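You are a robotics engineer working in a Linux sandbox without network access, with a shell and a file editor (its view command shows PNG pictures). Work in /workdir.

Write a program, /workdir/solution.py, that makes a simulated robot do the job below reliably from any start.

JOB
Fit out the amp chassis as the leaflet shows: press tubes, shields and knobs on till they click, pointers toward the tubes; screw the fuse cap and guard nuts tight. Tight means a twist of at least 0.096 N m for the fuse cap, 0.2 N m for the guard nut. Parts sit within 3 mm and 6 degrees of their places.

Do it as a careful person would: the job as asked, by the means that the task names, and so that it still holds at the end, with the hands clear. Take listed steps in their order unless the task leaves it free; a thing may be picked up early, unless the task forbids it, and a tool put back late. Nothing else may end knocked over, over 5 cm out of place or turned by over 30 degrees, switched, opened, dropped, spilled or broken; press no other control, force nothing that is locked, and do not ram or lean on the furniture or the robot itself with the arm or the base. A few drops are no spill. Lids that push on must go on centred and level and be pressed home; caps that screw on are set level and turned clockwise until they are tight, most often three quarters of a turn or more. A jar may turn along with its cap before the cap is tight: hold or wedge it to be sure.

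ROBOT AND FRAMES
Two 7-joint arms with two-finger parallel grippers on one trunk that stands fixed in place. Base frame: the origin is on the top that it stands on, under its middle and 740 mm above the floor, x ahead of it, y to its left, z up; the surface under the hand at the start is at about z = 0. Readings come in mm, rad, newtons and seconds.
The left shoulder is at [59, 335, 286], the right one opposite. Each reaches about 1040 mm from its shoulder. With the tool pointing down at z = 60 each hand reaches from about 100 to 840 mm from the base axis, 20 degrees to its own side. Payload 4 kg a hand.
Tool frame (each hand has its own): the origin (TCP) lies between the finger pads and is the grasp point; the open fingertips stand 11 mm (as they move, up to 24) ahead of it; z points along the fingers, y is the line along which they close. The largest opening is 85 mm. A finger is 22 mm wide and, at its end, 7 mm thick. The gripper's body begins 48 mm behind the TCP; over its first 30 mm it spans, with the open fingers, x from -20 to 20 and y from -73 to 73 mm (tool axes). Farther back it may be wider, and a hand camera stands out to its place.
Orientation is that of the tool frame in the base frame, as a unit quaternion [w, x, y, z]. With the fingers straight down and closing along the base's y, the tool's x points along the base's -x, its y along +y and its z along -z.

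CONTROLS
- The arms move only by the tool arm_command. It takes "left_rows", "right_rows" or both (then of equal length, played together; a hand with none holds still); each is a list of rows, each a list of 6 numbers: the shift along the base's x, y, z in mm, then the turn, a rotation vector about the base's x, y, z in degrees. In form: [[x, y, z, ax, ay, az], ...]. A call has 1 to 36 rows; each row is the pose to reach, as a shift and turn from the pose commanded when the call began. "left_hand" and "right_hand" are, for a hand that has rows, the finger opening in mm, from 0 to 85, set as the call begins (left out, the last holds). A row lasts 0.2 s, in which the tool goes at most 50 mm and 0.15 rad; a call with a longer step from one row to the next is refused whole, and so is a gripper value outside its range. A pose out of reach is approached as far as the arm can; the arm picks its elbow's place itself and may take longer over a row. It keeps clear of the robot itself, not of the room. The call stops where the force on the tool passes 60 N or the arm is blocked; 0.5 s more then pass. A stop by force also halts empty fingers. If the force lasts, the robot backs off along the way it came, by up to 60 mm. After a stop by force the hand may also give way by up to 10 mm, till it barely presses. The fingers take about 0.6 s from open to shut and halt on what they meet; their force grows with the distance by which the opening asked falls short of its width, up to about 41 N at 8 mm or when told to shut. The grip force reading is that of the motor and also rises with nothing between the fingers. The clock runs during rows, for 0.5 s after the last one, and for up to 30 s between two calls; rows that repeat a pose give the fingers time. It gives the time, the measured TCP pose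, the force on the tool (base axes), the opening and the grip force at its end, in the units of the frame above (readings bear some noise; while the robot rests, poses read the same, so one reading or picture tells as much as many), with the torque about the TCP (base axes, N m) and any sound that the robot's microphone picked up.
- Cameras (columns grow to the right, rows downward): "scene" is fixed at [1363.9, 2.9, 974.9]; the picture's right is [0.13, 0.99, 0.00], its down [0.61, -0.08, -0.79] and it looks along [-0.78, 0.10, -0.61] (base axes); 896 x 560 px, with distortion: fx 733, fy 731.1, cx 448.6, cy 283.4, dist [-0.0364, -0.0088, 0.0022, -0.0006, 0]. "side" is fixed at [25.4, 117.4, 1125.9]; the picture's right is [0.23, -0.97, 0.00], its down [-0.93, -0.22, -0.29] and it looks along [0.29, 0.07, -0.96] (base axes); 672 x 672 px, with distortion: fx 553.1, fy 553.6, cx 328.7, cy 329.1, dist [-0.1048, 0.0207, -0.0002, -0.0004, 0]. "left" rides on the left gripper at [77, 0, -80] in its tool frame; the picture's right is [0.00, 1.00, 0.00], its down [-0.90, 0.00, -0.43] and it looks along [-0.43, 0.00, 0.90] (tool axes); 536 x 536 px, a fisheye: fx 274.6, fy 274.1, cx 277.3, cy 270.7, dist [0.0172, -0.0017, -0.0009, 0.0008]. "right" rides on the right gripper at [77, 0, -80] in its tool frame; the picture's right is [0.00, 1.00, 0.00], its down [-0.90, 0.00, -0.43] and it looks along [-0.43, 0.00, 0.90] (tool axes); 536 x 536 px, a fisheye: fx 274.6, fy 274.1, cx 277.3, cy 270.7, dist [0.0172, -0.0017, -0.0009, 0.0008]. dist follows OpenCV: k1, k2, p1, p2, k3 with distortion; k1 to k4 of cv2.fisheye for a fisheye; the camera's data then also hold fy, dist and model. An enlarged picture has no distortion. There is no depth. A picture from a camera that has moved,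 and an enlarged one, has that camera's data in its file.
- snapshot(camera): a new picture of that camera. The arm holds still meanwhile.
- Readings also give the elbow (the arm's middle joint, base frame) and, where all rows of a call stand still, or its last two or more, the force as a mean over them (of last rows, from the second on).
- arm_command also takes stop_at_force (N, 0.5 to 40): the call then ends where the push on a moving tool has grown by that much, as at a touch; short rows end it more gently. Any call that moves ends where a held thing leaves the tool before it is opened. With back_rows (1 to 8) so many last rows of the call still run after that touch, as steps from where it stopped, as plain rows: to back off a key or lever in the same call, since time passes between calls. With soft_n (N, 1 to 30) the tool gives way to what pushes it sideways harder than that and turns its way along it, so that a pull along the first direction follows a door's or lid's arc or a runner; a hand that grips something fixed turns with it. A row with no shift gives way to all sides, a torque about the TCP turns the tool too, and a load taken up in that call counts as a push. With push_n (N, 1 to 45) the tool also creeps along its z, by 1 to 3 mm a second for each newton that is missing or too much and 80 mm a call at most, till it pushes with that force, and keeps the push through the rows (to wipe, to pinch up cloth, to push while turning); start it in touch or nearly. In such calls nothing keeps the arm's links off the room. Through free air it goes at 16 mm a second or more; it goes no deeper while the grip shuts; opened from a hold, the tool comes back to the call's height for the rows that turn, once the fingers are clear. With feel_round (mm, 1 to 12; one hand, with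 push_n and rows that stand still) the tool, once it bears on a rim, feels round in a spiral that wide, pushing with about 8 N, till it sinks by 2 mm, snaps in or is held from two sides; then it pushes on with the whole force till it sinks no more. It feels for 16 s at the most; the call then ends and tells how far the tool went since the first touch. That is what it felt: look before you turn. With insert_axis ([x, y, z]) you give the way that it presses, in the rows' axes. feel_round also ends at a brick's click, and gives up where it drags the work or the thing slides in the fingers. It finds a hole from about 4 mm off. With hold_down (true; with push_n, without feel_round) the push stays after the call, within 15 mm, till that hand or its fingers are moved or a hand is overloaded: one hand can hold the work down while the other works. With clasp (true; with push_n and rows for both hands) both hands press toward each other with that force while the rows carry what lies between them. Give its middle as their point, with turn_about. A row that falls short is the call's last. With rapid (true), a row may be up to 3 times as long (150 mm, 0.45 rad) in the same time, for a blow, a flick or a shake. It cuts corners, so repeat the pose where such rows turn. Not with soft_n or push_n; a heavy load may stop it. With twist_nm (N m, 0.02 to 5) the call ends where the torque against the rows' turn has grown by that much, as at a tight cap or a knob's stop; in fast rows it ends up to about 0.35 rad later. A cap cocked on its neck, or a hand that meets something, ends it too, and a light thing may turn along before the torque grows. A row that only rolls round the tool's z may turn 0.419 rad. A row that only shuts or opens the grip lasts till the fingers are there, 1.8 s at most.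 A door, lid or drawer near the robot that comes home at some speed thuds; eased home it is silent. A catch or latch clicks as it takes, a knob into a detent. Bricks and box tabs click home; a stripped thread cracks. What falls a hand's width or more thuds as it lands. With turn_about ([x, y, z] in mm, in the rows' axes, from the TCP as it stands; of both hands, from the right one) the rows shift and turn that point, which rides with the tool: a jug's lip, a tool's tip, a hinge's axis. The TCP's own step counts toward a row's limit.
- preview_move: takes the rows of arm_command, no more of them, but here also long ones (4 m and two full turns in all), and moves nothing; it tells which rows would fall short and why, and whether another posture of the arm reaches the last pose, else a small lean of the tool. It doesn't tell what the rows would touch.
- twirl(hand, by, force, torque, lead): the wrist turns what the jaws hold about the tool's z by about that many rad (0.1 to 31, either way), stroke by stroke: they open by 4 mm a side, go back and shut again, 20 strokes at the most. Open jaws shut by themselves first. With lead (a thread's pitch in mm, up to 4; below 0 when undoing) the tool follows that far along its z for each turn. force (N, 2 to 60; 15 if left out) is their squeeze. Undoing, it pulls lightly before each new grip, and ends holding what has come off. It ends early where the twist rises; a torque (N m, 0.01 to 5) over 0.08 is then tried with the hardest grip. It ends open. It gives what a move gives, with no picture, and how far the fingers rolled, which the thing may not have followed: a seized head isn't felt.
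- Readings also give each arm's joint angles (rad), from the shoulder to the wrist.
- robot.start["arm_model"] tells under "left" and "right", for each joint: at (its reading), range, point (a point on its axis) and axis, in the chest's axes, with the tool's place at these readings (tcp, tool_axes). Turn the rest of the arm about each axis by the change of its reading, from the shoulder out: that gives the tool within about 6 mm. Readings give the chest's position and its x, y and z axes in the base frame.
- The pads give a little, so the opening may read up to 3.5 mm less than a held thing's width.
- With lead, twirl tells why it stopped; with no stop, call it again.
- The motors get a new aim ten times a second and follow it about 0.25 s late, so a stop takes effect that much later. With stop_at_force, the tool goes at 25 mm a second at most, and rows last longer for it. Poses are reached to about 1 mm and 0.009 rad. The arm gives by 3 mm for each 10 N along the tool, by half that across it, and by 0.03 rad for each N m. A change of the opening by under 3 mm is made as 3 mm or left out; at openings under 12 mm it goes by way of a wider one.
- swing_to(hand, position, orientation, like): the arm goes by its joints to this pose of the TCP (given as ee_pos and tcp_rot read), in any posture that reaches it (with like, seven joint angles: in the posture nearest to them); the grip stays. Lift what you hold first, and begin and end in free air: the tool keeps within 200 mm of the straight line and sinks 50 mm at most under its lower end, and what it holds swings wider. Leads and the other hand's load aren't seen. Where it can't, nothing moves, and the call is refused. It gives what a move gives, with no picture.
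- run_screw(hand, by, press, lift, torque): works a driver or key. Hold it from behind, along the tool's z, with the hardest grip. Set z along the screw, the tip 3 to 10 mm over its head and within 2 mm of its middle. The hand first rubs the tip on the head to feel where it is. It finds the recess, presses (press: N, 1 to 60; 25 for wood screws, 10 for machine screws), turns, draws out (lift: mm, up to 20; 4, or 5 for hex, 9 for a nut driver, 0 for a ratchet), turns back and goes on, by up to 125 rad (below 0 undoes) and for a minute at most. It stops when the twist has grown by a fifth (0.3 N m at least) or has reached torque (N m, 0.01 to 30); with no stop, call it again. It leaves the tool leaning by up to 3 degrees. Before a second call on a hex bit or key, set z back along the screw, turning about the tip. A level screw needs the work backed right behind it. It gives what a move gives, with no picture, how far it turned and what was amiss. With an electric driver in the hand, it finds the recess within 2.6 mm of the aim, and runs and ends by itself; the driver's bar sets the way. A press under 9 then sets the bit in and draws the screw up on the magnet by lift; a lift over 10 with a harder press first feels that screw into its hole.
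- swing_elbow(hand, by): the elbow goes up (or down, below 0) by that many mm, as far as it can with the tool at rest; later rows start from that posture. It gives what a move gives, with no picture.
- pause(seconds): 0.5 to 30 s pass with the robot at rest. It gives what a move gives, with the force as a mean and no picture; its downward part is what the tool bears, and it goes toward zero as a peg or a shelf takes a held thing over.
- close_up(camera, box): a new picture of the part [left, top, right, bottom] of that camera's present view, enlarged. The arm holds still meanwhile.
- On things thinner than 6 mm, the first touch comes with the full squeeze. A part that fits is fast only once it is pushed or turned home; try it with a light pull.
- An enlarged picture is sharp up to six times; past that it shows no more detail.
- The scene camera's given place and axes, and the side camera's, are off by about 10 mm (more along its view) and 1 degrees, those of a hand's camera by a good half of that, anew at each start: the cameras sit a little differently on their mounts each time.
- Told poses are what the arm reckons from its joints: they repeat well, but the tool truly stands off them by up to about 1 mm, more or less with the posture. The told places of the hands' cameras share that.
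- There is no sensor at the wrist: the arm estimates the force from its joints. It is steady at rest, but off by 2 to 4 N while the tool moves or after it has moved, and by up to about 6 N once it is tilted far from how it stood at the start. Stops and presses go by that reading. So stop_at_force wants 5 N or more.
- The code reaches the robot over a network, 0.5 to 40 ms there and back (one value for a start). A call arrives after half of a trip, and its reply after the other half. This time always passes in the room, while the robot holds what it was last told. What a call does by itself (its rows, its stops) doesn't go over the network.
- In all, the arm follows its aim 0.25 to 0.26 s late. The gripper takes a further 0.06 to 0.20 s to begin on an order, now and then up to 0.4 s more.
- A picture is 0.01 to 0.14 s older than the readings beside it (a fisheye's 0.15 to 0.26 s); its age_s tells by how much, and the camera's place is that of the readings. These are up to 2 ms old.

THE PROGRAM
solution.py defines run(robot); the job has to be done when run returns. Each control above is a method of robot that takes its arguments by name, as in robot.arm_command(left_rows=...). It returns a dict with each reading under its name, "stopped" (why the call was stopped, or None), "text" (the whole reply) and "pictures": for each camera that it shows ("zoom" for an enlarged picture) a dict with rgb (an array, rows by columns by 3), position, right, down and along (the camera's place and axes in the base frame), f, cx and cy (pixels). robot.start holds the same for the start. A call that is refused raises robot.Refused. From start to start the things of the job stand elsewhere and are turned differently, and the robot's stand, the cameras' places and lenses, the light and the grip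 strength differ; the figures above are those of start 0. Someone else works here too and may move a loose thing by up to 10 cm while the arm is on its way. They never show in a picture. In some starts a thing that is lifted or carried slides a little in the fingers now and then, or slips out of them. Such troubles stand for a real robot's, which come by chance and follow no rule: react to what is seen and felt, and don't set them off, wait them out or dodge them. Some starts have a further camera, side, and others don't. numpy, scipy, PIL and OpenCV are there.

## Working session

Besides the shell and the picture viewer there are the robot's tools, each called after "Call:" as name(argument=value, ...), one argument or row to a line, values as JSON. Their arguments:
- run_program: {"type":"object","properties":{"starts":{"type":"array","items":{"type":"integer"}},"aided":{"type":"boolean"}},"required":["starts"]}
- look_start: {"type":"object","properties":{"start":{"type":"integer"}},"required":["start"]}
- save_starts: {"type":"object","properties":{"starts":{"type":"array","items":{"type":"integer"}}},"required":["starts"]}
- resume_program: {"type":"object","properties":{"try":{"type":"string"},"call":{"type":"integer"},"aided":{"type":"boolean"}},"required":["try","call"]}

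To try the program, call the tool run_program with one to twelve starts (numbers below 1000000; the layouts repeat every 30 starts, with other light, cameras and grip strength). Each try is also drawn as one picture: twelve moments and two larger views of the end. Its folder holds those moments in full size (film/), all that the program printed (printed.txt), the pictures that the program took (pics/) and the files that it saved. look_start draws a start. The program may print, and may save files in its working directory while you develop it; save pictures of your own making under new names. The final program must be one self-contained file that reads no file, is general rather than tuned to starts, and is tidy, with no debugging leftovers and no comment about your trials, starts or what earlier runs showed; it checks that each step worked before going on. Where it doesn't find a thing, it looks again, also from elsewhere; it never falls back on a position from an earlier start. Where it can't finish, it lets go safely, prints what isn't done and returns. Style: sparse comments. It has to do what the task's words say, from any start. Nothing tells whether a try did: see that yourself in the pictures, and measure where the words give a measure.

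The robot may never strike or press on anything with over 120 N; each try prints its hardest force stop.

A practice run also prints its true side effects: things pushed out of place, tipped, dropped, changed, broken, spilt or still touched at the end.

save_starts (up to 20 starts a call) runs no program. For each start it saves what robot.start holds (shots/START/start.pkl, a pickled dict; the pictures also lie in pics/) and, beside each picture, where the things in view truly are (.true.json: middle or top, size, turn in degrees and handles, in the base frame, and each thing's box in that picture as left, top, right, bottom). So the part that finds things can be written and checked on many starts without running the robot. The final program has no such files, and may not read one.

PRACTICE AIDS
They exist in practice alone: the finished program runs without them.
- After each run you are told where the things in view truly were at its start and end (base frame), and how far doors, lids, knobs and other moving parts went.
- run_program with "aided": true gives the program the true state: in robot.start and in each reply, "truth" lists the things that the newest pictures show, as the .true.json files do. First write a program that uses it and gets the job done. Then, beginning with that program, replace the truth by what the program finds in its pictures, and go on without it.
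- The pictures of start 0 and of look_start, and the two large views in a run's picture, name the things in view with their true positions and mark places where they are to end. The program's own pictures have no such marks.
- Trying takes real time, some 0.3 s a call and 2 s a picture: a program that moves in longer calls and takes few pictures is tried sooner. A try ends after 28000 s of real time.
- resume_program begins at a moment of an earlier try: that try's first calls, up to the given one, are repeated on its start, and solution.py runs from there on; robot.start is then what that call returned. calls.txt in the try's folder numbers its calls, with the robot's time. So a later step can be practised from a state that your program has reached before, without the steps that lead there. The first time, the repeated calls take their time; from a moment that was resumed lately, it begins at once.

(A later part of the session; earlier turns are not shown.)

```bash
cd /workdir; cat dev/p4_arm.py dev/p5_sight.py
```

```text
# ---------------------------------------------------------------- arms

class Arm:
    """One arm with its gripper and camera: readings, moves, and ways that keep clear of the things."""

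    def __init__(self, cell, name):
        self.cell, self.name = cell, name
        self.side = 1 if name == "left" else -1
        self.kin = Kinematics(cell.now["arm_model"][name], vec(*cell.now["chest position"]))
        self.lens = {k: cell.now["pictures"][name][k] for k in ("f", "cx", "cy")}
        self.mount, self.offsets, self.shift = MOUNT, [], np.zeros(3)
        self.held = self.in_hand = self.gripped = None
        self.ordered = self.told
        x, y, z = self.kin.shoulder
        self.column = Thing("column", frame((x, y, 0)), [post(0, z - 100, 50), post(z - 100, z + 45, 62)])
        Q = self.kin.postures(frame((130, 700 * self.side, 400), turn(UP, 90 * self.side) @ DOWN), (-20, 20))[0]
        self.parked = min(Q, key=lambda q: self.kin.forward(q)[0][3, 0] - 100 * q[1] + norm(q - self.q))

    def read(self, key):
        return np.array(self.cell.now[self.name + "_" + key], float)

    @property
    def told(self):
        w, *xyz = self.read("tcp_rot")
        return frame(self.read("ee_pos"), Rotation.from_quat([*xyz, w]).as_matrix())

    @property
    def bias(self):
        return self.shift + (np.mean(self.offsets, 0) if self.offsets else 0)

    @property
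    def pose(self):
        return shifted(self.told, self.bias)

    @property
    def aim(self):
        return shifted(self.ordered, self.bias)

    @property
    def q(self):
        return self.read("joint angles")

    @property
    def width(self):
        return float(self.read("width"))

    @property
    def load(self):
        return self.pose @ self.in_hand

    def balls(self):
        rows = hand_balls(round(min(self.width, 85)))
        if self.held:
            P = apply(self.in_hand, self.held.skin())
            rows = np.vstack([rows, np.column_stack([P, np.zeros(len(P))])])
        return rows[:, :3], rows[:, 3]

    def as_things(self, q):
        P, _, R = self.kin.forward(q)
        links = [Thing("link", axis_frame(a, b - a), [post(-25, norm(b - a) + 50, 52)])
                 for a, b in ((self.kin.shoulder, P[3]), (P[3], P[5]))]
        hand = [box(-53, 98, -46, 46, -170, -76), box(-20, 20, -75, 75, -110, 25), post(-360, -100, 52)]
        return [*links, Thing("hand", frame(P[7], R), hand)]

    @property
    def other(self):
        return self.cell.arms[self.side > 0]

    def aside(self):
        return self.as_things(self.parked)

    def obstacles(self, skip=None):
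        return self.cell.besides(skip) + self.other.as_things(self.other.q)

    def link_gap(self, Q, things):
        P = self.kin.forward(Q)[0]
        s = np.linspace(0, 1, 8)[:, None]
        wrist = P[..., 5:6, :] + (P[..., 7:, :] - P[..., 5:6, :]) * s[1:3]
        links = [P[..., 3:4, :] + (P[..., k:k + 1, :] - P[..., 3:4, :]) * part for k, part in ((1, s[:5]), (5, s))]
        things = [t for t in things if t is not self.column]
        return clearance(np.concatenate([*links, wrist], -2), vec(64, 60, 54, 50, 50, 64, 60, 54, 48, 45, 45, 50, 54, 48, 44), things, 40)

    def gap(self, Q, things):
        """The least gap between the arm with its load and the things, for each posture."""
        (P, _, R), (B, radii) = self.kin.forward(Q), self.balls()
        return np.minimum(clearance(B @ R.swapaxes(-1, -2) + P[..., 7:, :], radii, things), self.link_gap(Q, things))

    def posture(self, poses, things, near=None):
        """The best posture at the first pose from which the tool can go on through the others, and its cost."""
        Q, swing = self.kin.postures(poses[0])
        if not len(Q) or not self.kin.spans(np.array(poses)).all():
            return None, np.inf
        slack, ok, follow = self.kin.slack(Q), np.ones(len(Q), bool), Q
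        for T in poses[1:]:
            follow, reached = self.kin.track(follow, T)
            slack, ok = np.minimum(slack, self.kin.slack(follow)), ok & reached
        ok &= slack > 0.1
        if ok.any():
            ok[ok] = np.minimum(self.link_gap(Q[ok], things), self.link_gap(follow[ok], things)) > 12
        if not ok.any():
            return None, np.inf
        away = np.abs(Q - (self.q if near is None else near))
        cost = 0.6 * swing + 0.25 * away.max(1) + 0.08 * away.sum(1) + 3 * np.maximum(0, 0.4 - slack) + 2 * (Q[:, 1] < -0.5)
        best = np.where(ok, cost, np.inf).argmin()
        return self.kin.track(Q[best], poses[0])[0], cost[best]

    def route(self, goal):
        """Postures, joined by straight lines in the joints, that lead to the goal, or None; trees grow from both ends."""
        things, ends, rng = self.obstacles(), np.array([self.q, goal]), self.cell.rng
        tight = self.gap(ends, things)

        def advance(a, b):
            Q = np.linspace(a, b, int(np.abs(b - a).sum() / 0.05) + 2)
            need = np.minimum((tight - 2 + 25 * np.abs(Q[:, None] - ends).sum(2)).min(1), 20)
            for k in range(1, len(Q), 24):
                blocked = self.gap(Q[k:k + 24], things) < need[k:k + 24]
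                if blocked.any():
                    return Q[max(k + blocked.argmax() - 4, 0)]
            return b

        def moved(q, shift):
            P, _, R = self.kin.forward(q)
            for s in (0.33, 0.67, 1):
                q = self.kin.track(q, frame(P[7] + shift * s, R))[0]
            return q

        trees = [[[q]] for q in ends]
        for k in range(600):
            own, other = trees[k % 2], trees[1 - k % 2]
            if k < 9:
                aim = moved(own[0][0], UP * (0, 60, 130, 220, 300)[(k + 1) // 2])
            elif k % 3 == 0:
                aim = moved(own[rng.integers(len(own))][-1], rng.normal((0, 0, 80), 80))
            else:
                aim = ends[0] + rng.random(7) * (ends[1] - ends[0]) + rng.normal(size=7) * min(k / 100, 1.5)
            aim = np.clip(aim, self.kin.low + 0.1, self.kin.high - 0.1)
            way = min(own, key=lambda way: norm(way[-1] - aim))
            own.append(way := [*way, advance(way[-1], aim)])
            back = min(other, key=lambda back: norm(back[-1] - way[-1]))
            other.append(back := [*back, advance(back[-1], way[-1])])
            if back[-1] is way[-1]:
                way, short = (way + back[-2::-1])[::-1 if k % 2 else 1], [0]
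                while (i := short[-1]) < len(way) - 1:
                    short.append(next(j for j in range(len(way) - 1, i, -1) if j == i + 1 or advance(way[i], way[j]) is way[j]))
                return [way[i] for i in short[1:]]
        return None

    def travel(self, goal):
        if goal is None:
            raise Trouble(f"the {self.name} arm does not reach there")
        if not (way := self.route(goal)):
            raise Trouble(f"the {self.name} arm finds no free way")
        self.follow(way)

    def follow(self, way):
        for q in way:
            self.swing(q)

    def swing(self, goal):
        start = self.q
        if np.abs(goal - start).max() < 0.01:
            return
        P, _, R = self.kin.forward(np.linspace(start, goal, 13))
        path, end = P[:, 7], frame(P[-1, 7] - self.bias, R[-1])
        if norm(path - np.linspace(path[0], path[-1], 13)).max() < 160 and path[:, 2].min() > path[::12, 2].min() - 35:
            *xyz, w = Rotation.from_matrix(R[-1]).as_quat()
            try:
                reply = self.cell.call("swing_to", hand=self.name, position=end[:3, 3].tolist(), orientation=[w, *xyz], like=goal.tolist())
            except Trouble:
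                if np.abs(goal - start).max() < 0.15:
                    raise
            else:
                self.moved(reply, end)
                if norm(self.kin.forward(self.q)[0][3] - P[-1, 3]) > 90 or norm(self.pose[:3, 3] - path[-1]) > 12:
                    raise Trouble(f"the {self.name} arm stopped on its way")
                return
        self.follow([(start + goal) / 2, goal])

    def moved(self, reply, end):
        """Note the pose that the arm is now told to hold, and see that its load is still there."""
        off = norm(end[:3, 3] - self.told[:3, 3]) - 3 - norm(self.read("force"))
        self.ordered = self.told if reply["stopped"] or off > 0 else end
        if self.held and (self.width < self.gripped - 3 or "left the tool" in reply["text"]):
            self.cell.lost, self.held = Thing(self.held.kind, self.load), None
            raise Trouble(f"the {self.cell.lost.kind} slipped out of the fingers")

    def through(self, poses, width=None, **options):
        """Move the tool through poses, one to a row; with a width, the fingers go there first. Whether it was stopped."""
        now = self.aim
        rows = [np.r_[T[:3, 3] - now[:3, 3], np.degrees(rotvec(T[:3, :3] @ now[:3, :3].T))].tolist() for T in poses]
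        if width is not None:
            rows, options[self.name + "_hand"] = [[0] * 6] * 3 * bool(rows) + (rows or [[0] * 6]), float(np.clip(width, 0, 85))
        reply = self.cell.call("arm_command", **{self.name + "_rows": rows}, **options)
        self.moved(reply, self.told if "push_n" in options else shifted([now, *poses][-1], -self.bias))
        return bool(reply["stopped"])

    def line(self, T, step=40, **options):
        now = self.aim
        n = min(int(max(norm(T[:3, 3] - now[:3, 3]) / step, norm(rotvec(T[:3, :3] @ now[:3, :3].T)) / 0.14)) + 1, 33)
        return self.through([blend(now, T, (k + 1) / n) for k in range(n)], **options)

    def grip(self, width):
        if abs(width - self.width) > 2:
            self.through([], width)

    def sink(self, tool):
        """Go down toward a pose till the tool or its load touches something; how far above the pose it stays."""
        for _ in range(2):
            if self.pose[2, 3] - tool[2, 3] < 1 or not self.line(tool, step=2, stop_at_force=6):
                break
        return self.pose[2, 3] - tool[2, 3]

    def press(self, most):
        """Push straight down, harder and harder, till a click is heard; then ease off."""
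        top, start = self.pose[2, 3], self.read("force")[2]
        for _ in range(int(most / 2.5)):
            if self.cell.clicked or self.read("force")[2] - start > most or self.pose[2, 3] < top - 7:
                break
            self.line(lifted(self.aim, -2.2), step=1.2)
        self.line(lifted(self.aim, self.pose[2, 3] - self.aim[2, 3]), step=5)

    def picture(self, target, half=135):
        """An enlarged picture round a point, half a box wide in the camera's pixels."""
        X = apply(inv(self.pose @ self.mount), target)
        middle = vec(self.lens["cx"], self.lens["cy"]) + self.lens["f"] * np.arctan2(norm(X[:2]), X[2]) * unit(X[:2])
        u, v = np.clip(middle, half + 50, 486 - half).astype(int).tolist()
        shot = self.cell.call("close_up", camera=self.name, box=[u - half, v - half, u + half, v + half])["pictures"]["zoom"]
        axes = Rotation.from_matrix(np.column_stack([shot["right"], shot["down"], shot["along"]])).as_matrix()
        tool = frame(shot["position"], axes) @ inv(MOUNT)
        self.offsets = self.offsets[-30:] + [tool[:3, 3] - self.told[:3, 3]]
        return View(shot["rgb"], shot["f"], vec(shot["cx"], shot["cy"]), shifted(tool, self.shift), self.mount, X[2], self.width)

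    def look(self, targets, distance, earlier=(), half=135):
        """Pictures of the points, each from a side unlike the ones before."""
        self.cell.make_way(self)
        views, things, (B, radii) = [], self.obstacles(), self.balls()
        choices = np.array(list(itertools.product(range(0, 360, 24), (-14, 2, 18), (0, 50, 120))), float)
        R = spin(2, np.radians(choices[:, 0])) @ spin(1, np.radians(choices[:, 1])) @ DOWN
        sight = R @ MOUNT[:3, :3] @ vec(0, np.sin(AIM), np.cos(AIM))
        for target in np.array(targets, float):
            eyes = target - sight * (distance + choices[:, 2:])
            places = eyes - R @ MOUNT[:3, 3]
            others = [t for t in things if t.distance(target[None]) > 4]
            hidden = clearance(target - sight[:, None] * np.arange(20, 200, 12)[:, None], 0, others) < 5
            cost = choices[:, 2] / 70 + 4 * hidden + angle(R[:, :, 0], self.pose[:3, 0]) / 200
            for view in [*earlier, *views]:
                cost += 3 * np.exp(-(angle(eyes - target, view.eye - target) / 24) ** 2)
                cost += 0.4 * np.exp(-(angle(R[:, :, 0], view.tool[:3, 0]) / 40) ** 2)
            options = []
            for k in np.argsort(cost):
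                if clearance((B @ R[k].T + places[k])[None], radii, things)[0] > 22:
                    q, effort = self.posture([frame(places[k], R[k])], things)
                    options += [(cost[k] + effort, q)] * (q is not None)
                if len(options) == 8:
                    break
            for _, q in sorted(options, key=lambda option: option[0])[:3]:
                if way := self.route(q):
                    self.follow(way)
                    views.append(self.picture(target, half))
                    break
        return views


# ---------------------------------------------------------------- sight

# A small U-Net that marks, for each layer, the pixels inside that layer's outlines.
# Each step has a kind (fold down, residual, up, plain, output), a kernel size and a number of channels.
NETWORK = [("d", 3, 24), ("r", 3, 24), ("d", 1, 40), ("r", 3, 40), ("d", 1, 64), ("r", 3, 64), ("d", 1, 80),
           ("r", 3, 80), ("r", 3, 80), ("r", 3, 80), ("u", 1, 64), ("r", 3, 64), ("r", 3, 64), ("u", 1, 40),
           ("r", 3, 40), ("r", 3, 40), ("p", 1, 72), ("o", 1, len(LAYERS))]


def quarter_turn(n):
    """How n channels trade places when the picture turns by a quarter."""
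    k = np.arange(n)
    return np.where((k < 8) | (n < 20), k, k // 4 * 4 + (k + 1) % 4)


@functools.cache
def weights():
    """Kernels and biases; weights that a quarter turn maps onto each other are stored once."""
    data, out, before = io.BytesIO(lzma.decompress(base64.b85decode("".join(WEIGHTS.split())))), [], 3
    for kind, size, n in NETWORK:
        order = quarter_turn(before)
        if kind == "d":
            order = np.rot90(np.arange(4 * before).reshape(2, 2, before))[..., order].ravel()
        index = first = np.arange(size * size * len(order) * n).reshape(size, size, -1, n)
        for _ in range(3):
            index = np.rot90(index)[:, :, order][..., quarter_turn(n)]
            first = np.minimum(first, index)
        slot = np.unique(first.ravel(), return_inverse=True)[1].reshape(size * size, -1, n)
        scale, *bias = np.frombuffer(data.read(4 * n + 4), "<f4")
        out.append((np.frombuffer(data.read(slot.max() + 1), np.int8)[slot] * scale, np.array(bias)))
        before = n
    return out


def segment(rgb):
    x, skips = np.sqrt(rgb.astype(np.float32) / 255) * 4 - 2, []
    for (kind, size, n), (kernel, bias) in zip(NETWORK, weights()):
        if kind == "d":
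            skips.append(x)
            x = np.dstack([x[i::2, j::2] for i in (0, 1) for j in (0, 1)])
        side = len(x)
        wide = side + size - 1
        flat = np.pad(x, ((size // 2, size // 2 + 1), (size // 2, size // 2), (0, 0))).reshape(-1, x.shape[2])
        y = bias + sum(flat[k // size * wide + k % size:][:side * wide] @ w for k, w in enumerate(kernel))
        y = y.reshape(side, wide, n)[:, :side]
        if kind == "u":
            x = cv2.resize(y, None, fx=2, fy=2) + skips.pop()
        else:
            x = y if kind == "o" else np.maximum(y + x if kind == "r" else y, 0)
    return dict(zip(LAYERS, np.ascontiguousarray(x.transpose(2, 0, 1))))


class View:
    """The network's layers for one enlarged picture, with the poses of the tool and its camera."""

    def __init__(self, rgb, f, centre, tool, mount, depth, width, grain=0.85):
        side = 16 * round(len(rgb) * np.clip(depth / f / grain, 0.2, 1.6) / 16)
        self.finer = functools.cache(lambda: type(self)(rgb, f, centre, tool, mount, depth, width, 0.47)) if depth / f < 0.7 else None
        self.layers = segment(cv2.resize(rgb, (side, side), interpolation=cv2.INTER_AREA if side < len(rgb) else cv2.INTER_LINEAR))
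        self.size = side // 4
        self.f, self.c = f * self.size / len(rgb), centre * self.size / len(rgb) - 0.5
        self.tool, self.pose = tool, tool @ mount
        balls = hand_balls(round(min(width, 85)))
        balls = balls[(balls[:, 2] > -100) & (np.abs(balls[:, 0]) < 30)]
        P = apply(tool, balls[:, :3])
        uv, r = self.project(P), (balls[:, 3] + 6) * self.f / self.depth(P)
        rise = r[:, None] ** 2 - (np.arange(self.size) - uv[:, :1]) ** 2
        self.hand_top = np.where(rise > 0, uv[:, 1:] - np.sqrt(np.abs(rise)), self.size).min(0)

    def suited(self, kind):
        return self.finer() if kind in SMALL and self.finer else self

    @property
    def eye(self):
        return self.pose[:3, 3]

    def depth(self, P):
        return (P - self.eye) @ self.pose[:3, 2]

    def project(self, P):
        X = (P - self.eye) @ self.pose[:3, :3]
        return X[..., :2] / np.maximum(X[..., 2:], 0.1) * self.f + self.c

    def rays(self, uv):
        return np.insert((uv - self.c) / self.f, 2, 1, -1) @ self.pose[:3, :3].T

    def shows(self, uv, past_hand=False):
        inside = (np.abs(uv - self.size / 2 + 0.5) < self.size / 2 - 2).all(-1)
        return inside & (past_hand | (uv[..., 1] < self.hand_top[np.clip(uv[..., 0], 0, self.size - 1).astype(int)]))

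    def chance(self, layer, uv):
        flat = uv.reshape(-1, 2).astype(np.float32)
        grid = np.resize(flat, (len(flat) // 256 + 1, 256, 2))
        logit = cv2.remap(self.layers[layer], grid, None, cv2.INTER_LINEAR, borderMode=cv2.BORDER_REPLICATE)
        return expit(logit.ravel()[:len(flat)].reshape(uv.shape[:-1]))

    def edges(self, thing, reach, past_hand=False):
        """Rows along each outline: a point, its outward way, how far out the edge lies, its weight and the most it could weigh."""
        rows = [np.zeros((0, 9))]
        for layer, points in PIECES[thing.kind]:
            P = apply(thing.pose, points)
            P = P[self.depth(P) > 30]
            uv = self.project(P)
            if len(P) < 3 or not self.shows(uv, True).any():
                continue
            a = cv2.convexHull(uv.astype(np.float32), returnPoints=False)[:, 0]
            b = np.roll(a, -1)
            length = norm(uv[b] - uv[a])
            end = np.cumsum(length)
            s = np.arange(0.5, end[-1], max(1.5, end[-1] / 90))
            k = np.searchsorted(end, s)
            X = P[b[k]] + (P[a[k]] - P[b[k]]) * ((end[k] - s) / length[k])[:, None]
            at, normal, mm = self.project(X), unit(uv[b] - uv[a])[k, ::-1] * (1, -1), self.depth(X) / self.f
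            steps = np.linspace(-1, 1, 17) * np.maximum(reach / mm, 2)[:, None]
            chance = self.chance(layer, at[:, None] + normal[:, None] * steps[..., None])
            drop = np.maximum(-np.diff(chance), 0)
            peak = drop ** 3 + 1e-15
            offset = np.sum(peak * (steps[:, 1:] + steps[:, :-1]) / 2, 1) / peak.sum(1)
            clear = np.minimum(2.2 * drop.max(1) / (steps[:, 1] - steps[:, 0]), drop.sum(1))
            outward = np.column_stack([normal, -np.sum(normal * (at - self.c), 1) / self.f]) @ self.pose[:3, :3].T
            trust = np.full(len(X), LAYER_TRUST.get(layer, 1))
            rows.append(np.column_stack([X, outward, offset * mm, trust * clear ** 2, trust])[self.shows(at, past_hand)])
        return rows


SWELL = 3
LAYER_TRUST = {"foot": 0.5, "top": 0.7, "deck": 0.15}
SMALL = ("guard nut", "fuse cap", "fuse", "knob")
FREE, FLAT = vec(30, 30, 30, 1, 1, 1), vec(30, 30, 0.01, 1e-5, 1e-5, 1)


def nudged(T, step, about):
    R = turn(step[3:])
    return frame(about + step[:3] + R @ (T[:3, 3] - about), R @ T[:3, :3])


def fit(thing, views, spread=FREE, axes=np.eye(3), reaches=(9, 7, 5, 4, 3, 3), past_hand=False, arm=None):
    """Move the thing onto its outlines, by about the spread at most (mm and rad, in the axes); with an arm, also find its camera's mount."""
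    prior = 1 / np.r_[spread, vec(10, 10, 10, 0.02, 0.02, 0.02) if arm else np.full(6, 1e-7)] ** 2
    total = np.zeros(12)
    for reach in reaches:
        middle, blocks = thing.middle, []
        for view in views:
            for rows in view.edges(thing, reach, past_hand):
                X, m, R, weight = rows[:, :3], rows[:, 3:6], view.tool[:3, :3], rows[:, 7:8]
                J = np.hstack([m @ axes, np.cross(X - middle, m) @ axes, -m @ R, -np.cross(X - view.eye, m) @ R, rows[:, 6:7]])
                # An outline may come out a little too wide or too narrow all round.
                blocks.append(np.hstack([J - (weight * J).sum(0) / (weight.sum() + SWELL), weight]))
        J, offset, weight = np.split(np.vstack(blocks), (12, 13), 1)
        step = np.zeros((12, 1))
        for scale in (reach, reach / 3, reach / 6):
            W = J * weight / (1 + ((offset - J @ step) / scale) ** 2)
            step = np.linalg.solve(W.T @ J + np.diag(prior), W.T @ offset - (prior * total)[:, None])
        step = step[:, 0]
        total += step
        thing.pose = nudged(thing.pose, np.r_[axes @ step[:3], axes @ step[3:6]], middle)
        if arm:
            arm.mount = nudged(arm.mount, step[6:], arm.mount[:3, 3])
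            for view in views:
                view.pose = view.tool @ arm.mount
    thing.sureness = np.mean(sorted(match(thing, view, past_hand) for view in views)[-max(2, len(views) // 2):])
    return thing


def match(thing, view, past_hand=False):
    """The share of the thing's outline that the view bears out."""
    offset, weight, most = np.vstack(view.edges(thing, 3, past_hand))[:, 6:].T
    return np.sum(weight * np.exp(-(offset / 2) ** 2)) / (most.sum() + 2)


def evidence(views, layer, P):
    """How far the views agree that the points lie within the layer, from -1 to 1."""
    total, seen = 0, 0.3
    for view in views:
        uv = view.project(P)
        shown = view.shows(uv)
        total, seen = total + shown * (2 * view.chance(layer, uv) - 1), seen + shown
    return total / seen


def find_flat(kind, views, floor=0):
    """Where a thing that stands flat fits best, seen from above."""
    grid = np.dstack([*np.meshgrid(np.arange(0, 760, 6), np.arange(-900, 900, 6)), np.zeros((300, 127))])
    rest, layers = LEAFLET if kind == "leaflet" else frame((0, 0, floor)), collections.defaultdict(list)
    for layer, points in PIECES[kind]:
        layers[layer].append(apply(rest, points[points[:, 0] < 90] if kind == "leaflet" else points))
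    maps = {layer: evidence(views, layer, grid + UP * pieces[0][:, 2].mean()).astype(np.float32) for layer, pieces in layers.items()}
    best = 0, None
    for yaw in range(-90, 270 if kind in ("chassis", "tube tray") else 90, 5):
        score = 0
        for layer, pieces in layers.items():
            stamp = np.zeros((101, 101), np.float32)
            for P in pieces:
                cv2.fillConvexPoly(stamp, cv2.convexHull(np.int32((P @ turn(UP, -yaw))[:, :2] / 6 + 50.5)), 1)
            stamp = (2 * stamp - cv2.dilate(stamp, np.ones((5, 5)))) / np.sqrt(stamp.sum())
            score = score + cv2.filter2D(maps[layer] + 0.5 * (maps[layer] != 0), -1, stamp, borderType=cv2.BORDER_CONSTANT)
        if score.max() > best[0]:
            best = score.max(), flat_frame(*grid.reshape(-1, 3)[score.argmax(), :2], yaw) @ rest
    return Thing(kind, best[1]) if best[0] > 0.5 else None


def contrast(kind, p, R, views, depth):
    """For a batch of middles and turns of a part, how much more its layers hold that far inside its outlines than outside."""
    ways, middle, total = ring(1, 24)[:, :2], Thing(kind, np.eye(4)).middle, 0
    for (layer, points), view in itertools.product(PIECES[kind], views):
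        uv = view.project((points[::1 + len(points) // 48] - middle) @ R.swapaxes(1, 2) + p[:, None])
        rim = np.take_along_axis(uv, (uv @ ways[::2].T).argmax(1)[..., None], 1).repeat(2, 1)
        rim, step = (rim + np.roll(rim, -1, 1)) / 2, ways * max(depth * view.f / view.depth(p[0]), 0.8)
        drop = view.chance(layer, rim - step) - view.chance(layer, rim + step)
        total = total + LAYER_TRUST.get(layer, 1) * (drop * view.shows(rim)).mean(1)
    return total


def search(kind, centre, views):
    """The part, with its middle near the centre, that the views bear out best."""
    rng, middle = np.random.default_rng(0), Thing(kind, np.eye(4)).middle
    resting = [spin(2, np.radians(np.arange(0, 360, 20))) @ spin(1, np.radians(lean)) for lean, _ in RESTS[kind]]
    R = np.vstack([*resting, Rotation.random(200, rng).as_matrix()])
    R = R[np.argsort(-contrast(kind, np.tile(centre, (len(R), 1)), R, views, 4))]
    seeds = []
    for r in R:
        seeds += [r] * all(angle(r.T, other.T)[2 * (kind != "knob"):].max() > 35 for other in seeds[:12])
    p, R = np.tile(centre, (len(seeds[:12]), 1)), np.array(seeds[:12])
    for size, kept in ((1, 8), (0.7, 6), (0.5, 4), (0.35, 3), (0.25, 3)):
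        noise = rng.normal(size=(len(p), 24, 6)) * size * (np.arange(24) > 0)[:, None]
        p, R = (p[:, None] + noise[..., :3] * (1.5, 1.5, 3)).reshape(-1, 3), turn(0.2 * noise[..., 3:].reshape(-1, 3)) @ R.repeat(24, 0)
        score = contrast(kind, p, R, views, 1.5 + 2 * size).reshape(-1, 24)
        best = (score.argmax(1) + 24 * np.arange(len(score)))[np.argsort(-score.max(1))[:kept]]
        p, R = p[best], R[best]
    parts = [fit(Thing(kind, frame(at - r @ middle, r)), views, reaches=(6, 4, 3, 3, 3)) for at, r in zip(p, R)]
    part = max(parts, key=lambda part: part.sureness + 0.02 * part.axis[2])
    if kind == "fuse" and part.axis[2] < 0:
        part.pose = part.pose @ frame(2 * middle, DOWN)
    return part


# How a part rests: its lean, and the height of its middle over what it rests on.
RESTS = {"power tube": [(0, 49), (93.4, 16.2)], "rectifier": [(0, 53.8), (89.5, 17.2)], "preamp tube": [(0, 39), (90, 10.4)],
         "shield": [(0, 31.2), (90, 15.9)], "guard nut": [(0, 6.6), (90, 12.3)], "fuse cap": [(0, 11.6), (90, 12.1)],
         "fuse": [(0, 16), (90, 3.1)], "knob": [(0, 10.6)]}
STANDING = ("shield", "guard nut", "fuse cap", "knob", "guard")


def at_rest(part, views, ground):
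    """The part put down exactly on the table, the felt or the deck, if it can be there and the views agree."""
    lean, options = angle(part.axis, UP), []
    for (rest, height), floor in itertools.product(RESTS[part.kind], (0, 8, DECK)):
        if abs(lean - rest) < 22 and abs(floor + height - part.middle[2]) < 7:
            step = np.r_[0, 0, floor + height - part.middle[2], unit(np.cross(UP, part.axis)) * np.radians(rest - lean)]
            exact = fit(Thing(part.kind, nudged(part.pose, step, part.middle)), views, FLAT, reaches=(4, 3, 3))
            gaps = [clearance(P[None], 0, ground)[0] for P in (apply(exact.pose, exact.skin()), exact.middle[None] - height * UP)]
            stable = gaps[0] > -3 and gaps[1] < 1.5 if rest or part.kind in STANDING else floor == 8
            options += [exact] * bool(stable and exact.sureness > 0.85 * part.sureness)
    return max(options, key=lambda option: option.sureness, default=part)


def find_parts(kind, views, ground):
    """The parts of a kind that two or more of the views show."""
    if kind == "guard":
        guard = find_flat(kind, views, 8)
        return [guard] if guard and fit(guard, views, vec(30, 30, 9, 0.02, 0.02, 1), reaches=(18, 12, 8, 5, 4, 3)).sureness > 0.2 else []
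    layer, heights, views = PIECES[kind][0][0], np.arange(2, 170, 1.5)[:, None], [view.suited(kind) for view in views]
    P = [np.zeros((0, 3))]
    for view in views:
        heat = expit(view.layers["core"]) * expit(view.layers[layer])
        uv = np.argwhere((heat > 0.08) & (heat == cv2.dilate(heat, np.ones((5, 5)))))[:, ::-1]
        P += [view.eye + ray * (heights - view.eye[2]) / min(ray[2], -0.3) for ray in view.rays(uv[view.shows(uv)])]
    P = np.vstack(P)
    if not len(P):
        return []
    uv = np.array([view.project(P) for view in views])
    shown = np.array([view.shows(at) for view, at in zip(views, uv)])
    votes = np.array([np.sqrt(view.chance("core", at) * view.chance(layer, at)) for view, at in zip(views, uv)]) * shown
    found = []
    while (support := (votes.sum(0) - votes.max(0)) * (votes.sum(0) > 0.3 * shown.sum(0))).max() > 0.3:
        best = support.argmax()
        near = [views[k] for rank, k in enumerate(np.argsort(-votes[:, best])[:6]) if rank < 2 or votes[k, best] > 0.15]
        part = at_rest(search(kind, P[best], near), near, ground)
        votes *= norm(uv - uv[:, best:best + 1]) > 3.5
        if part.sureness > 0.2:
            found.append(part)
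    return sorted(found, key=lambda part: -part.sureness)
```

```bash
cd /workdir; cat dev/p6_plan.py
```

```text
# ---------------------------------------------------------------- plans

# In the leaflet's order: places on the chassis, then heights of the part's foot: when it is home, where it rests before
# it is pressed or screwed, where it may catch on a ledge, and from where it is lowered; last, the tool's greatest slant.
Seat = collections.namedtuple("Seat", "places home rest ledge over slant")
SEATS = {"power tube": Seat(OCTALS[1::-1], 55.5, 56.5, 66, 84, 62), "rectifier": Seat(OCTALS[2:], 55.5, 56.5, 66, 84, 62),
         "guard": Seat(OCTALS[1:2], 54.5, 54.5, 68, 175, 0), "guard nut": Seat(STUDS, 56.5, 62.5, 74, 90, 45),
         "preamp tube": Seat(COLLARS, 55.5, 56.5, 66, 88, 62), "shield": Seat(COLLARS, 55, 56, 70, 130, 62),
         "fuse": Seat([HOLDER], 57, 57, 72, 90, 62), "fuse cap": Seat([HOLDER], 68.5, 71.5, 76, 100, 52),
         "knob": Seat(SHAFTS, 58.5, 59.5, 69, 86, 30)}
THREADED, CLICKING, TIGHT = ("guard nut", "fuse cap"), ("power tube", "rectifier", "preamp tube", "shield", "knob"), 0.2

# Where the pads may close: lowest and highest point along the axis, width, cost, and turns about the axis.
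BANDS = {"power tube": [(39, 80, 29.5, 0, [0]), (14, 36, 32.6, 1, [0])],
         "rectifier": [(52, 78, 37.6, 0, [0]), (14, 37, 32.6, 1, [0])],
         "preamp tube": [(9, 47, 21, 0, [0])], "shield": [(16, 60, 31.5, 0, [0]), (1, 18, 32, 2, [0])], "guard nut": [(7, 13, 25, 0, [0])],
         "fuse cap": [(4, 23, 24.4, 0, [0])], "fuse": [(18, 32, 6, 0, [0])], "guard": [(99, 115, 46, 0, [90])],
         "knob": [(11, 21, 11.2, 0, [0, 180]), (0, 9, 23, 2, [0, 25, -25, 180, 155, 205]), (9, 21, 32, 2, [90, 270])]}

# A hold is a part's pose in the tool frame.
Hold = collections.namedtuple("Hold", "pose width slant cost")
Grasp = collections.namedtuple("Grasp", "cost hold tool opening")
Plan = collections.namedtuple("Plan", "cost arm part grasp goal")


class Goal:
    """The poses of a part that will do, and how far it is lowered to them."""

    def __init__(self, poses, rise=30, slant=180, screwed=False):
        self.poses, self.rise, self.slant, self.screwed, self.costs = poses, rise, slant, screwed, {}

    def rolled(self, T, degrees):
        """The pose turned clockwise about the upright through the goal."""
        middle = self.poses[0, :3, 3]
        return frame(middle, turn(UP, -degrees)) @ frame(-middle) @ T


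def backed(T, by):
    return T @ frame((0, 0, -by))


def lifted(T, by):
    return frame((0, 0, by)) @ T


def tilt(T):
    return angle(T[..., :3, 2], -UP)


def spins(step):
    return np.array([flat_frame(0, 0, yaw) for yaw in range(0, 360, step)])


def symmetries(kind):
    return spins({"knob": 360, "guard": 180, "guard nut": 6}.get(kind, 15))


def hand_gap(poses, width, things):
    """The least gap between the gripper and the things, for each tool pose."""
    balls = hand_balls(round(min(width, 85)))
    return clearance(balls[:, :3] @ poses[..., :3, :3].swapaxes(-1, -2) + poses[..., None, :3, 3], balls[:, 3], things, 8)


@functools.cache
def holds(kind):
    """Ways to hold a part: by its sides, with the tool at a slant to its axis, or by its ends."""
    out, part = [], Thing(kind, np.eye(4))
    slants = [0] + [s * k for k in (15, 30, 38, 45, 52, 60, 75, 90, 110, 135, 165) for s in (-1, 1)] * (kind != "guard")
    for low, high, width, extra, turns in BANDS[kind]:
        heights, end = np.linspace(low, high, 30), tip(width)
        levels = np.linspace(low + 4, high - 4, int((high - low) / 14) + 2 - (high - low < 11))
        for slant, depth, level, yaw in itertools.product(slants, (3.5, 7, 13), levels, turns):
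            R = turn((0, 1, 0), slant) @ DOWN @ turn(UP, yaw)
            T = frame(vec(0, 0, end - depth) - R @ (3 * (kind == "knob" and yaw % 180 == 90), 0, level), R)
            x, _, z = apply(T, heights[:, None] * UP).T
            touch = heights[(np.abs(x) < 10) & (z < end - 1.5) & (z > end - 36)]
            if len(touch) and np.ptp(touch) > min(11, 0.55 * (high - low)):
                short = 1 - min(1, np.ptp(touch) / min(24, high - low))
                uneven = abs(touch.mean() - part.high[2] * 0.6) / 40 + min(abs(slant), 30) / (15 if kind in SMALL else 60)
                out.append(Hold(T, width, abs(slant), extra + 2 * short + uneven))
    if part.high[2] < 70:
        for depth, aside, yaw in itertools.product((4, 8, 14), (0, -4, 4, -8, 8), range(0, 360, 45) if kind == "knob" else (0, 7.5)):
            R = turn((1, 0, 0), 90) @ turn(UP, yaw)
            T = frame(vec(aside, 0, tip(part.high[2]) - depth) - R @ part.middle, R)
            out.append(Hold(T, part.high[2], 180, 2.5 + abs(aside) / 6 + 3 / depth))
    return [hold for hold in out if hand_gap(inv(hold.pose)[None], hold.width + 1, [part])[0] > -1.2]


def grasps(part, things):
    """Tool poses that hold the part and keep clear of the things, the best first."""
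    pose = part.pose if part.kind in ("knob", "guard") else axis_frame(part.pose[:3, 3], part.axis)
    turned, out = pose @ symmetries(part.kind), []
    for width, group in itertools.groupby(holds(part.kind), lambda hold: hold.width):
        group = list(group)
        T = turned @ np.array([inv(hold.pose) for hold in group])[:, None]
        which, _ = keep = np.nonzero((tilt(T) < 57) & (np.abs(T[..., 2, 1]) < 0.55) & (backed(T, -tip(width))[..., 2, 3] > 1))
        T = T[keep]
        shut = hand_gap(T, width, things)
        which, T, shut = which[shut > 1], T[shut > 1], shut[shut > 1]
        for margin, extra in ((14, 0), (6, 0.8)):
            gap = np.minimum(shut, hand_gap(T, width + margin, things))
            cost = extra + 0.5 * np.maximum(0, 4 - gap) + 2 * np.abs(T[:, 2, 1]) + tilt(T) / 80
            out += [Grasp(c + group[k].cost, group[k], t, width + margin) for c, k, t, g in zip(cost, which, T, gap) if g > 1]
            which, T, shut = which[gap < 3], T[gap < 3], shut[gap < 3]
    return sorted(out, key=lambda grasp: grasp.cost)


def picking(arm, grasp, things):
    """The posture from which the arm makes the grasp, and its cost."""
    T = grasp.tool
    q, cost = arm.posture([backed(T, 60), T, lifted(T, 70)], things)
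    for move, width in ((backed, grasp.opening), (lifted, grasp.hold.width)):
        if q is None or hand_gap(np.array([move(T, by) for by in (6, 15, 30, 45, 60)]), width, things).min() < 0.8:
            return None, np.inf
    return q, cost


def placing(arm, hold, goal, things, least=1.5):
    """The cost, tool pose and first posture with which the arm best lowers a held part to the goal and lets go."""
    T = goal.poses @ inv(hold.pose)
    cost = tilt(T) / 80 + angle(goal.poses[:, :3, 2], goal.poses[0, :3, 2]) / 10
    room = np.where((tilt(T) < 68) & arm.kin.spans(T), 8.0, -9)
    moves = [(lifted, goal.rise * k / 4) for k in range(5)] + [(backed, 25), (backed, 60)]
    for move, by in moves + [(goal.rolled, 20), (goal.rolled, -20)] * goal.screwed:
        if (ok := room > least).any():
            room[ok] = np.minimum(room[ok], hand_gap(move(T[ok], by), hold.width + 8, things))
    cost, options = cost + 0.3 * (8 - room), []
    for k in [k for k in np.argsort(cost) if room[k] > least][:24]:
        after = [goal.rolled(T[k], by) for by in (25, 0, -25)] if goal.screwed else [backed(T[k], 60)]
        q, effort = arm.posture([lifted(T[k], goal.rise), T[k], *after], things)
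        options.append((cost[k] + effort, T[k], q))
    return min(options, key=lambda option: option[0], default=(np.inf, None, None))


def best_plan(arms, part, options, goal, things, enough=12):
    """The arm and the grasp that best take the part to the goal, or None."""
    plans, tries = [], collections.Counter()
    for grasp, arm in itertools.product(options, arms):
        hold, key = grasp.hold, (arm, id(grasp.hold))
        if hold.slant > goal.slant or tries[key] > 24 or goal.costs.get(key) == np.inf or not arm.kin.spans(grasp.tool):
            continue
        if tilt(goal.poses @ inv(hold.pose)).min() > 68:
            continue
        tries[key] += 1
        cost = picking(arm, grasp, things + arm.other.aside)[1]
        if cost < np.inf and key not in goal.costs:
            goal.costs[key] = placing(arm, hold, goal, things + arm.other.aside)[0]
        if cost + goal.costs.get(key, 0) < np.inf:
            plans.append(Plan(grasp.cost + 0.6 * (cost + goal.costs[key]), arm, part, grasp, goal))
        if len(plans) == enough or tries.total() > (120 if plans else 800):
            break
    return min(plans, key=lambda plan: plan.cost, default=None)


def free_spots(near, radius, arms, things):
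    """Flat and open places on the table or the felt: some near a point, then some within easy reach of both arms."""
    x, y = next(t for t in things if t.kind == "chassis").pose[:2, 3]
    P = np.array(list(itertools.product(np.arange(130, x + 260, 20), np.arange(y - 480, y + 481, 20), (0, 8))))
    probe = np.vstack([ring(radius * s, 12) for s in (0.3, 0.65, 1)])
    for height, wanted in ((3, 1), (-1.5, -1)):
        gap = np.min([t.distance(P[:, None] + probe + height * UP, 5) for t in things], 0)
        P = P[(wanted * gap > 1).all(1)]
    room = np.min([t.distance(P + 110 * UP, 120) for t in things], 0)
    strain = np.array([np.maximum(0, np.abs(norm(P - arm.kin.shoulder * (1, 1, 0)) - 440) - 130) / 40 for arm in arms])
    spots = []
    for cost, count in ((norm(P - near) / 150 + strain.min(0), 3), (norm(P - near) / 400 + 2 * strain.max(0), 6)):
        for p in P[np.argsort(cost - room / 20)]:
            spots += [p] * (len(spots) < count and all(norm(p - other) > 90 for other in spots))
    return spots


def rests(part, arms, things):
    """Goals for putting a part down: standing if it can stand, else lying, best with its top toward a shoulder."""
    length, radius = part.high[2], part.high[1]
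    spots = free_spots(part.middle, max(length / 2, radius) + 22, arms, things)
    # A squat part rights itself when it is let go at a lean.
    leans = [frame((0, 0, 4.5), turn(axis, 20)) for axis in ring(1, 4)] * (part.kind in SMALL)
    if part.kind in STANDING:
        yield from (Goal(np.vstack([frame(p) @ spins(15) @ lean for lean in (np.eye(4), *leans)])) for p in spots)
    for aside, (x, y, z) in itertools.product((0, 50, -50, 100, -100), spots * (part.kind != "guard")):
        heading = np.degrees(np.arctan2(335 * np.sign(y) - y, 59 - x)) + aside
        yield Goal(flat_frame(x, y, heading, z) @ frame((-length / 2, 0, radius), turn((0, 1, 0), 90)) @ spins(15))


def pushes(part, way, length):
    """First tool poses and strokes with which shut fingers move the part: from behind, or rolling it by its top."""
    skin, across = apply(part.pose, part.skin()), np.cross(UP, way)
    rear = skin[skin @ way < (skin @ way).min() + 4].mean(0)
    rear += way * ((skin - rear) @ way).min()
    leans = (0, 14, -14, 28, -28)
    for lean, pitch, aside, yaw in itertools.product(leans, leans, (0, 5, -5, 10, -10), (0, 90, 180, 270)):
        room = 17 if yaw % 180 else 14
        point = vec(*rear[:2], max(rear[2] - 5, 3) + np.hypot(lean, pitch) / 5) - room * way + aside * across
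        T = tool_frame(point, turn(way, lean) @ turn(across, pitch) @ -UP, turn(UP, yaw) @ way)
        yield abs(aside) / 4 + np.hypot(lean, pitch) / 24, backed(T, tip(0)), way * (length + room - 11), False
    if length < 20 and abs(part.axis[2]) < 0.2 and abs(part.axis @ way) < 0.3:
        for lean, facing in itertools.product(leans, (1, -1)):
            T = tool_frame(part.middle + UP * (part.high[1] + 2.5 + abs(lean) / 8) - 8 * way, turn(way, lean) @ -UP, facing * across)
            yield 1.5 + abs(lean) / 24, backed(T, tip(0)), 2 * length * way, True


def best_push(arms, part, things, yielding=()):
    """An arm, its first posture, and a push that takes the part to where it can be grasped."""
    skin, firm = apply(part.pose, part.skin()), [t for t in things if t not in yielding]
    wall = min((t for t in firm if t.kind != "table"), key=lambda t: t.distance(skin).min())
    lines = [part.axis, np.cross(part.axis, UP)] if part.axis[2] < 0.5 else []
    lines += [w for w in wall.pose[:3, :2].T if all(4 < angle(w, line) < 176 for line in lines)]
    for length, line, sense in itertools.product((15, 30, 50, 75, 105, 140), lines, (1, -1)):
        way, steps = sense * unit(line * (1, 1, 0)), np.linspace(0, 1, length // 8 + 2)
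        swept = skin + length * steps[:, None, None] * way
        hit = [t for t in things if t.distance(swept).min() < min(t.distance(skin).min(), 0) - 2]
        if any(t in firm for t in hit):
            continue
        costs, starts, strokes, rolls = map(np.array, zip(*pushes(part, way, length)))
        room = np.full(len(starts), 4.0)
        for by, s, near in [(by, 0, [part, *things]) for by in (0, 10, 25, 45)] + [(0, s, firm) for s in steps]:
            T = backed(starts, by)
            T[:, :3, 3] += s * strokes
            room[room > 1] = np.minimum(room[room > 1], hand_gap(T[room > 1], 0, near))
        order = [k for k in np.argsort(costs - room) if room[k] > 1][:40]
        staying = [t for t in things if t not in hit]
        after = grasps(Thing(part.kind, shifted(part.pose, length * way)), staying)[:60] if order else []
        if sum(picking(arm, grasp, staying + arm.other.aside)[1] < np.inf for grasp in after for arm in arms) < 4:
            continue
        for k, arm in itertools.product(order, arms):
            end = shifted(starts[k], strokes[k])
            q = arm.posture([backed(starts[k], 60), starts[k], end, backed(end, 60)], things + arm.other.aside)[0]
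            if q is not None:
                return arm, q, starts[k], strokes[k], rolls[k]
    return None
```

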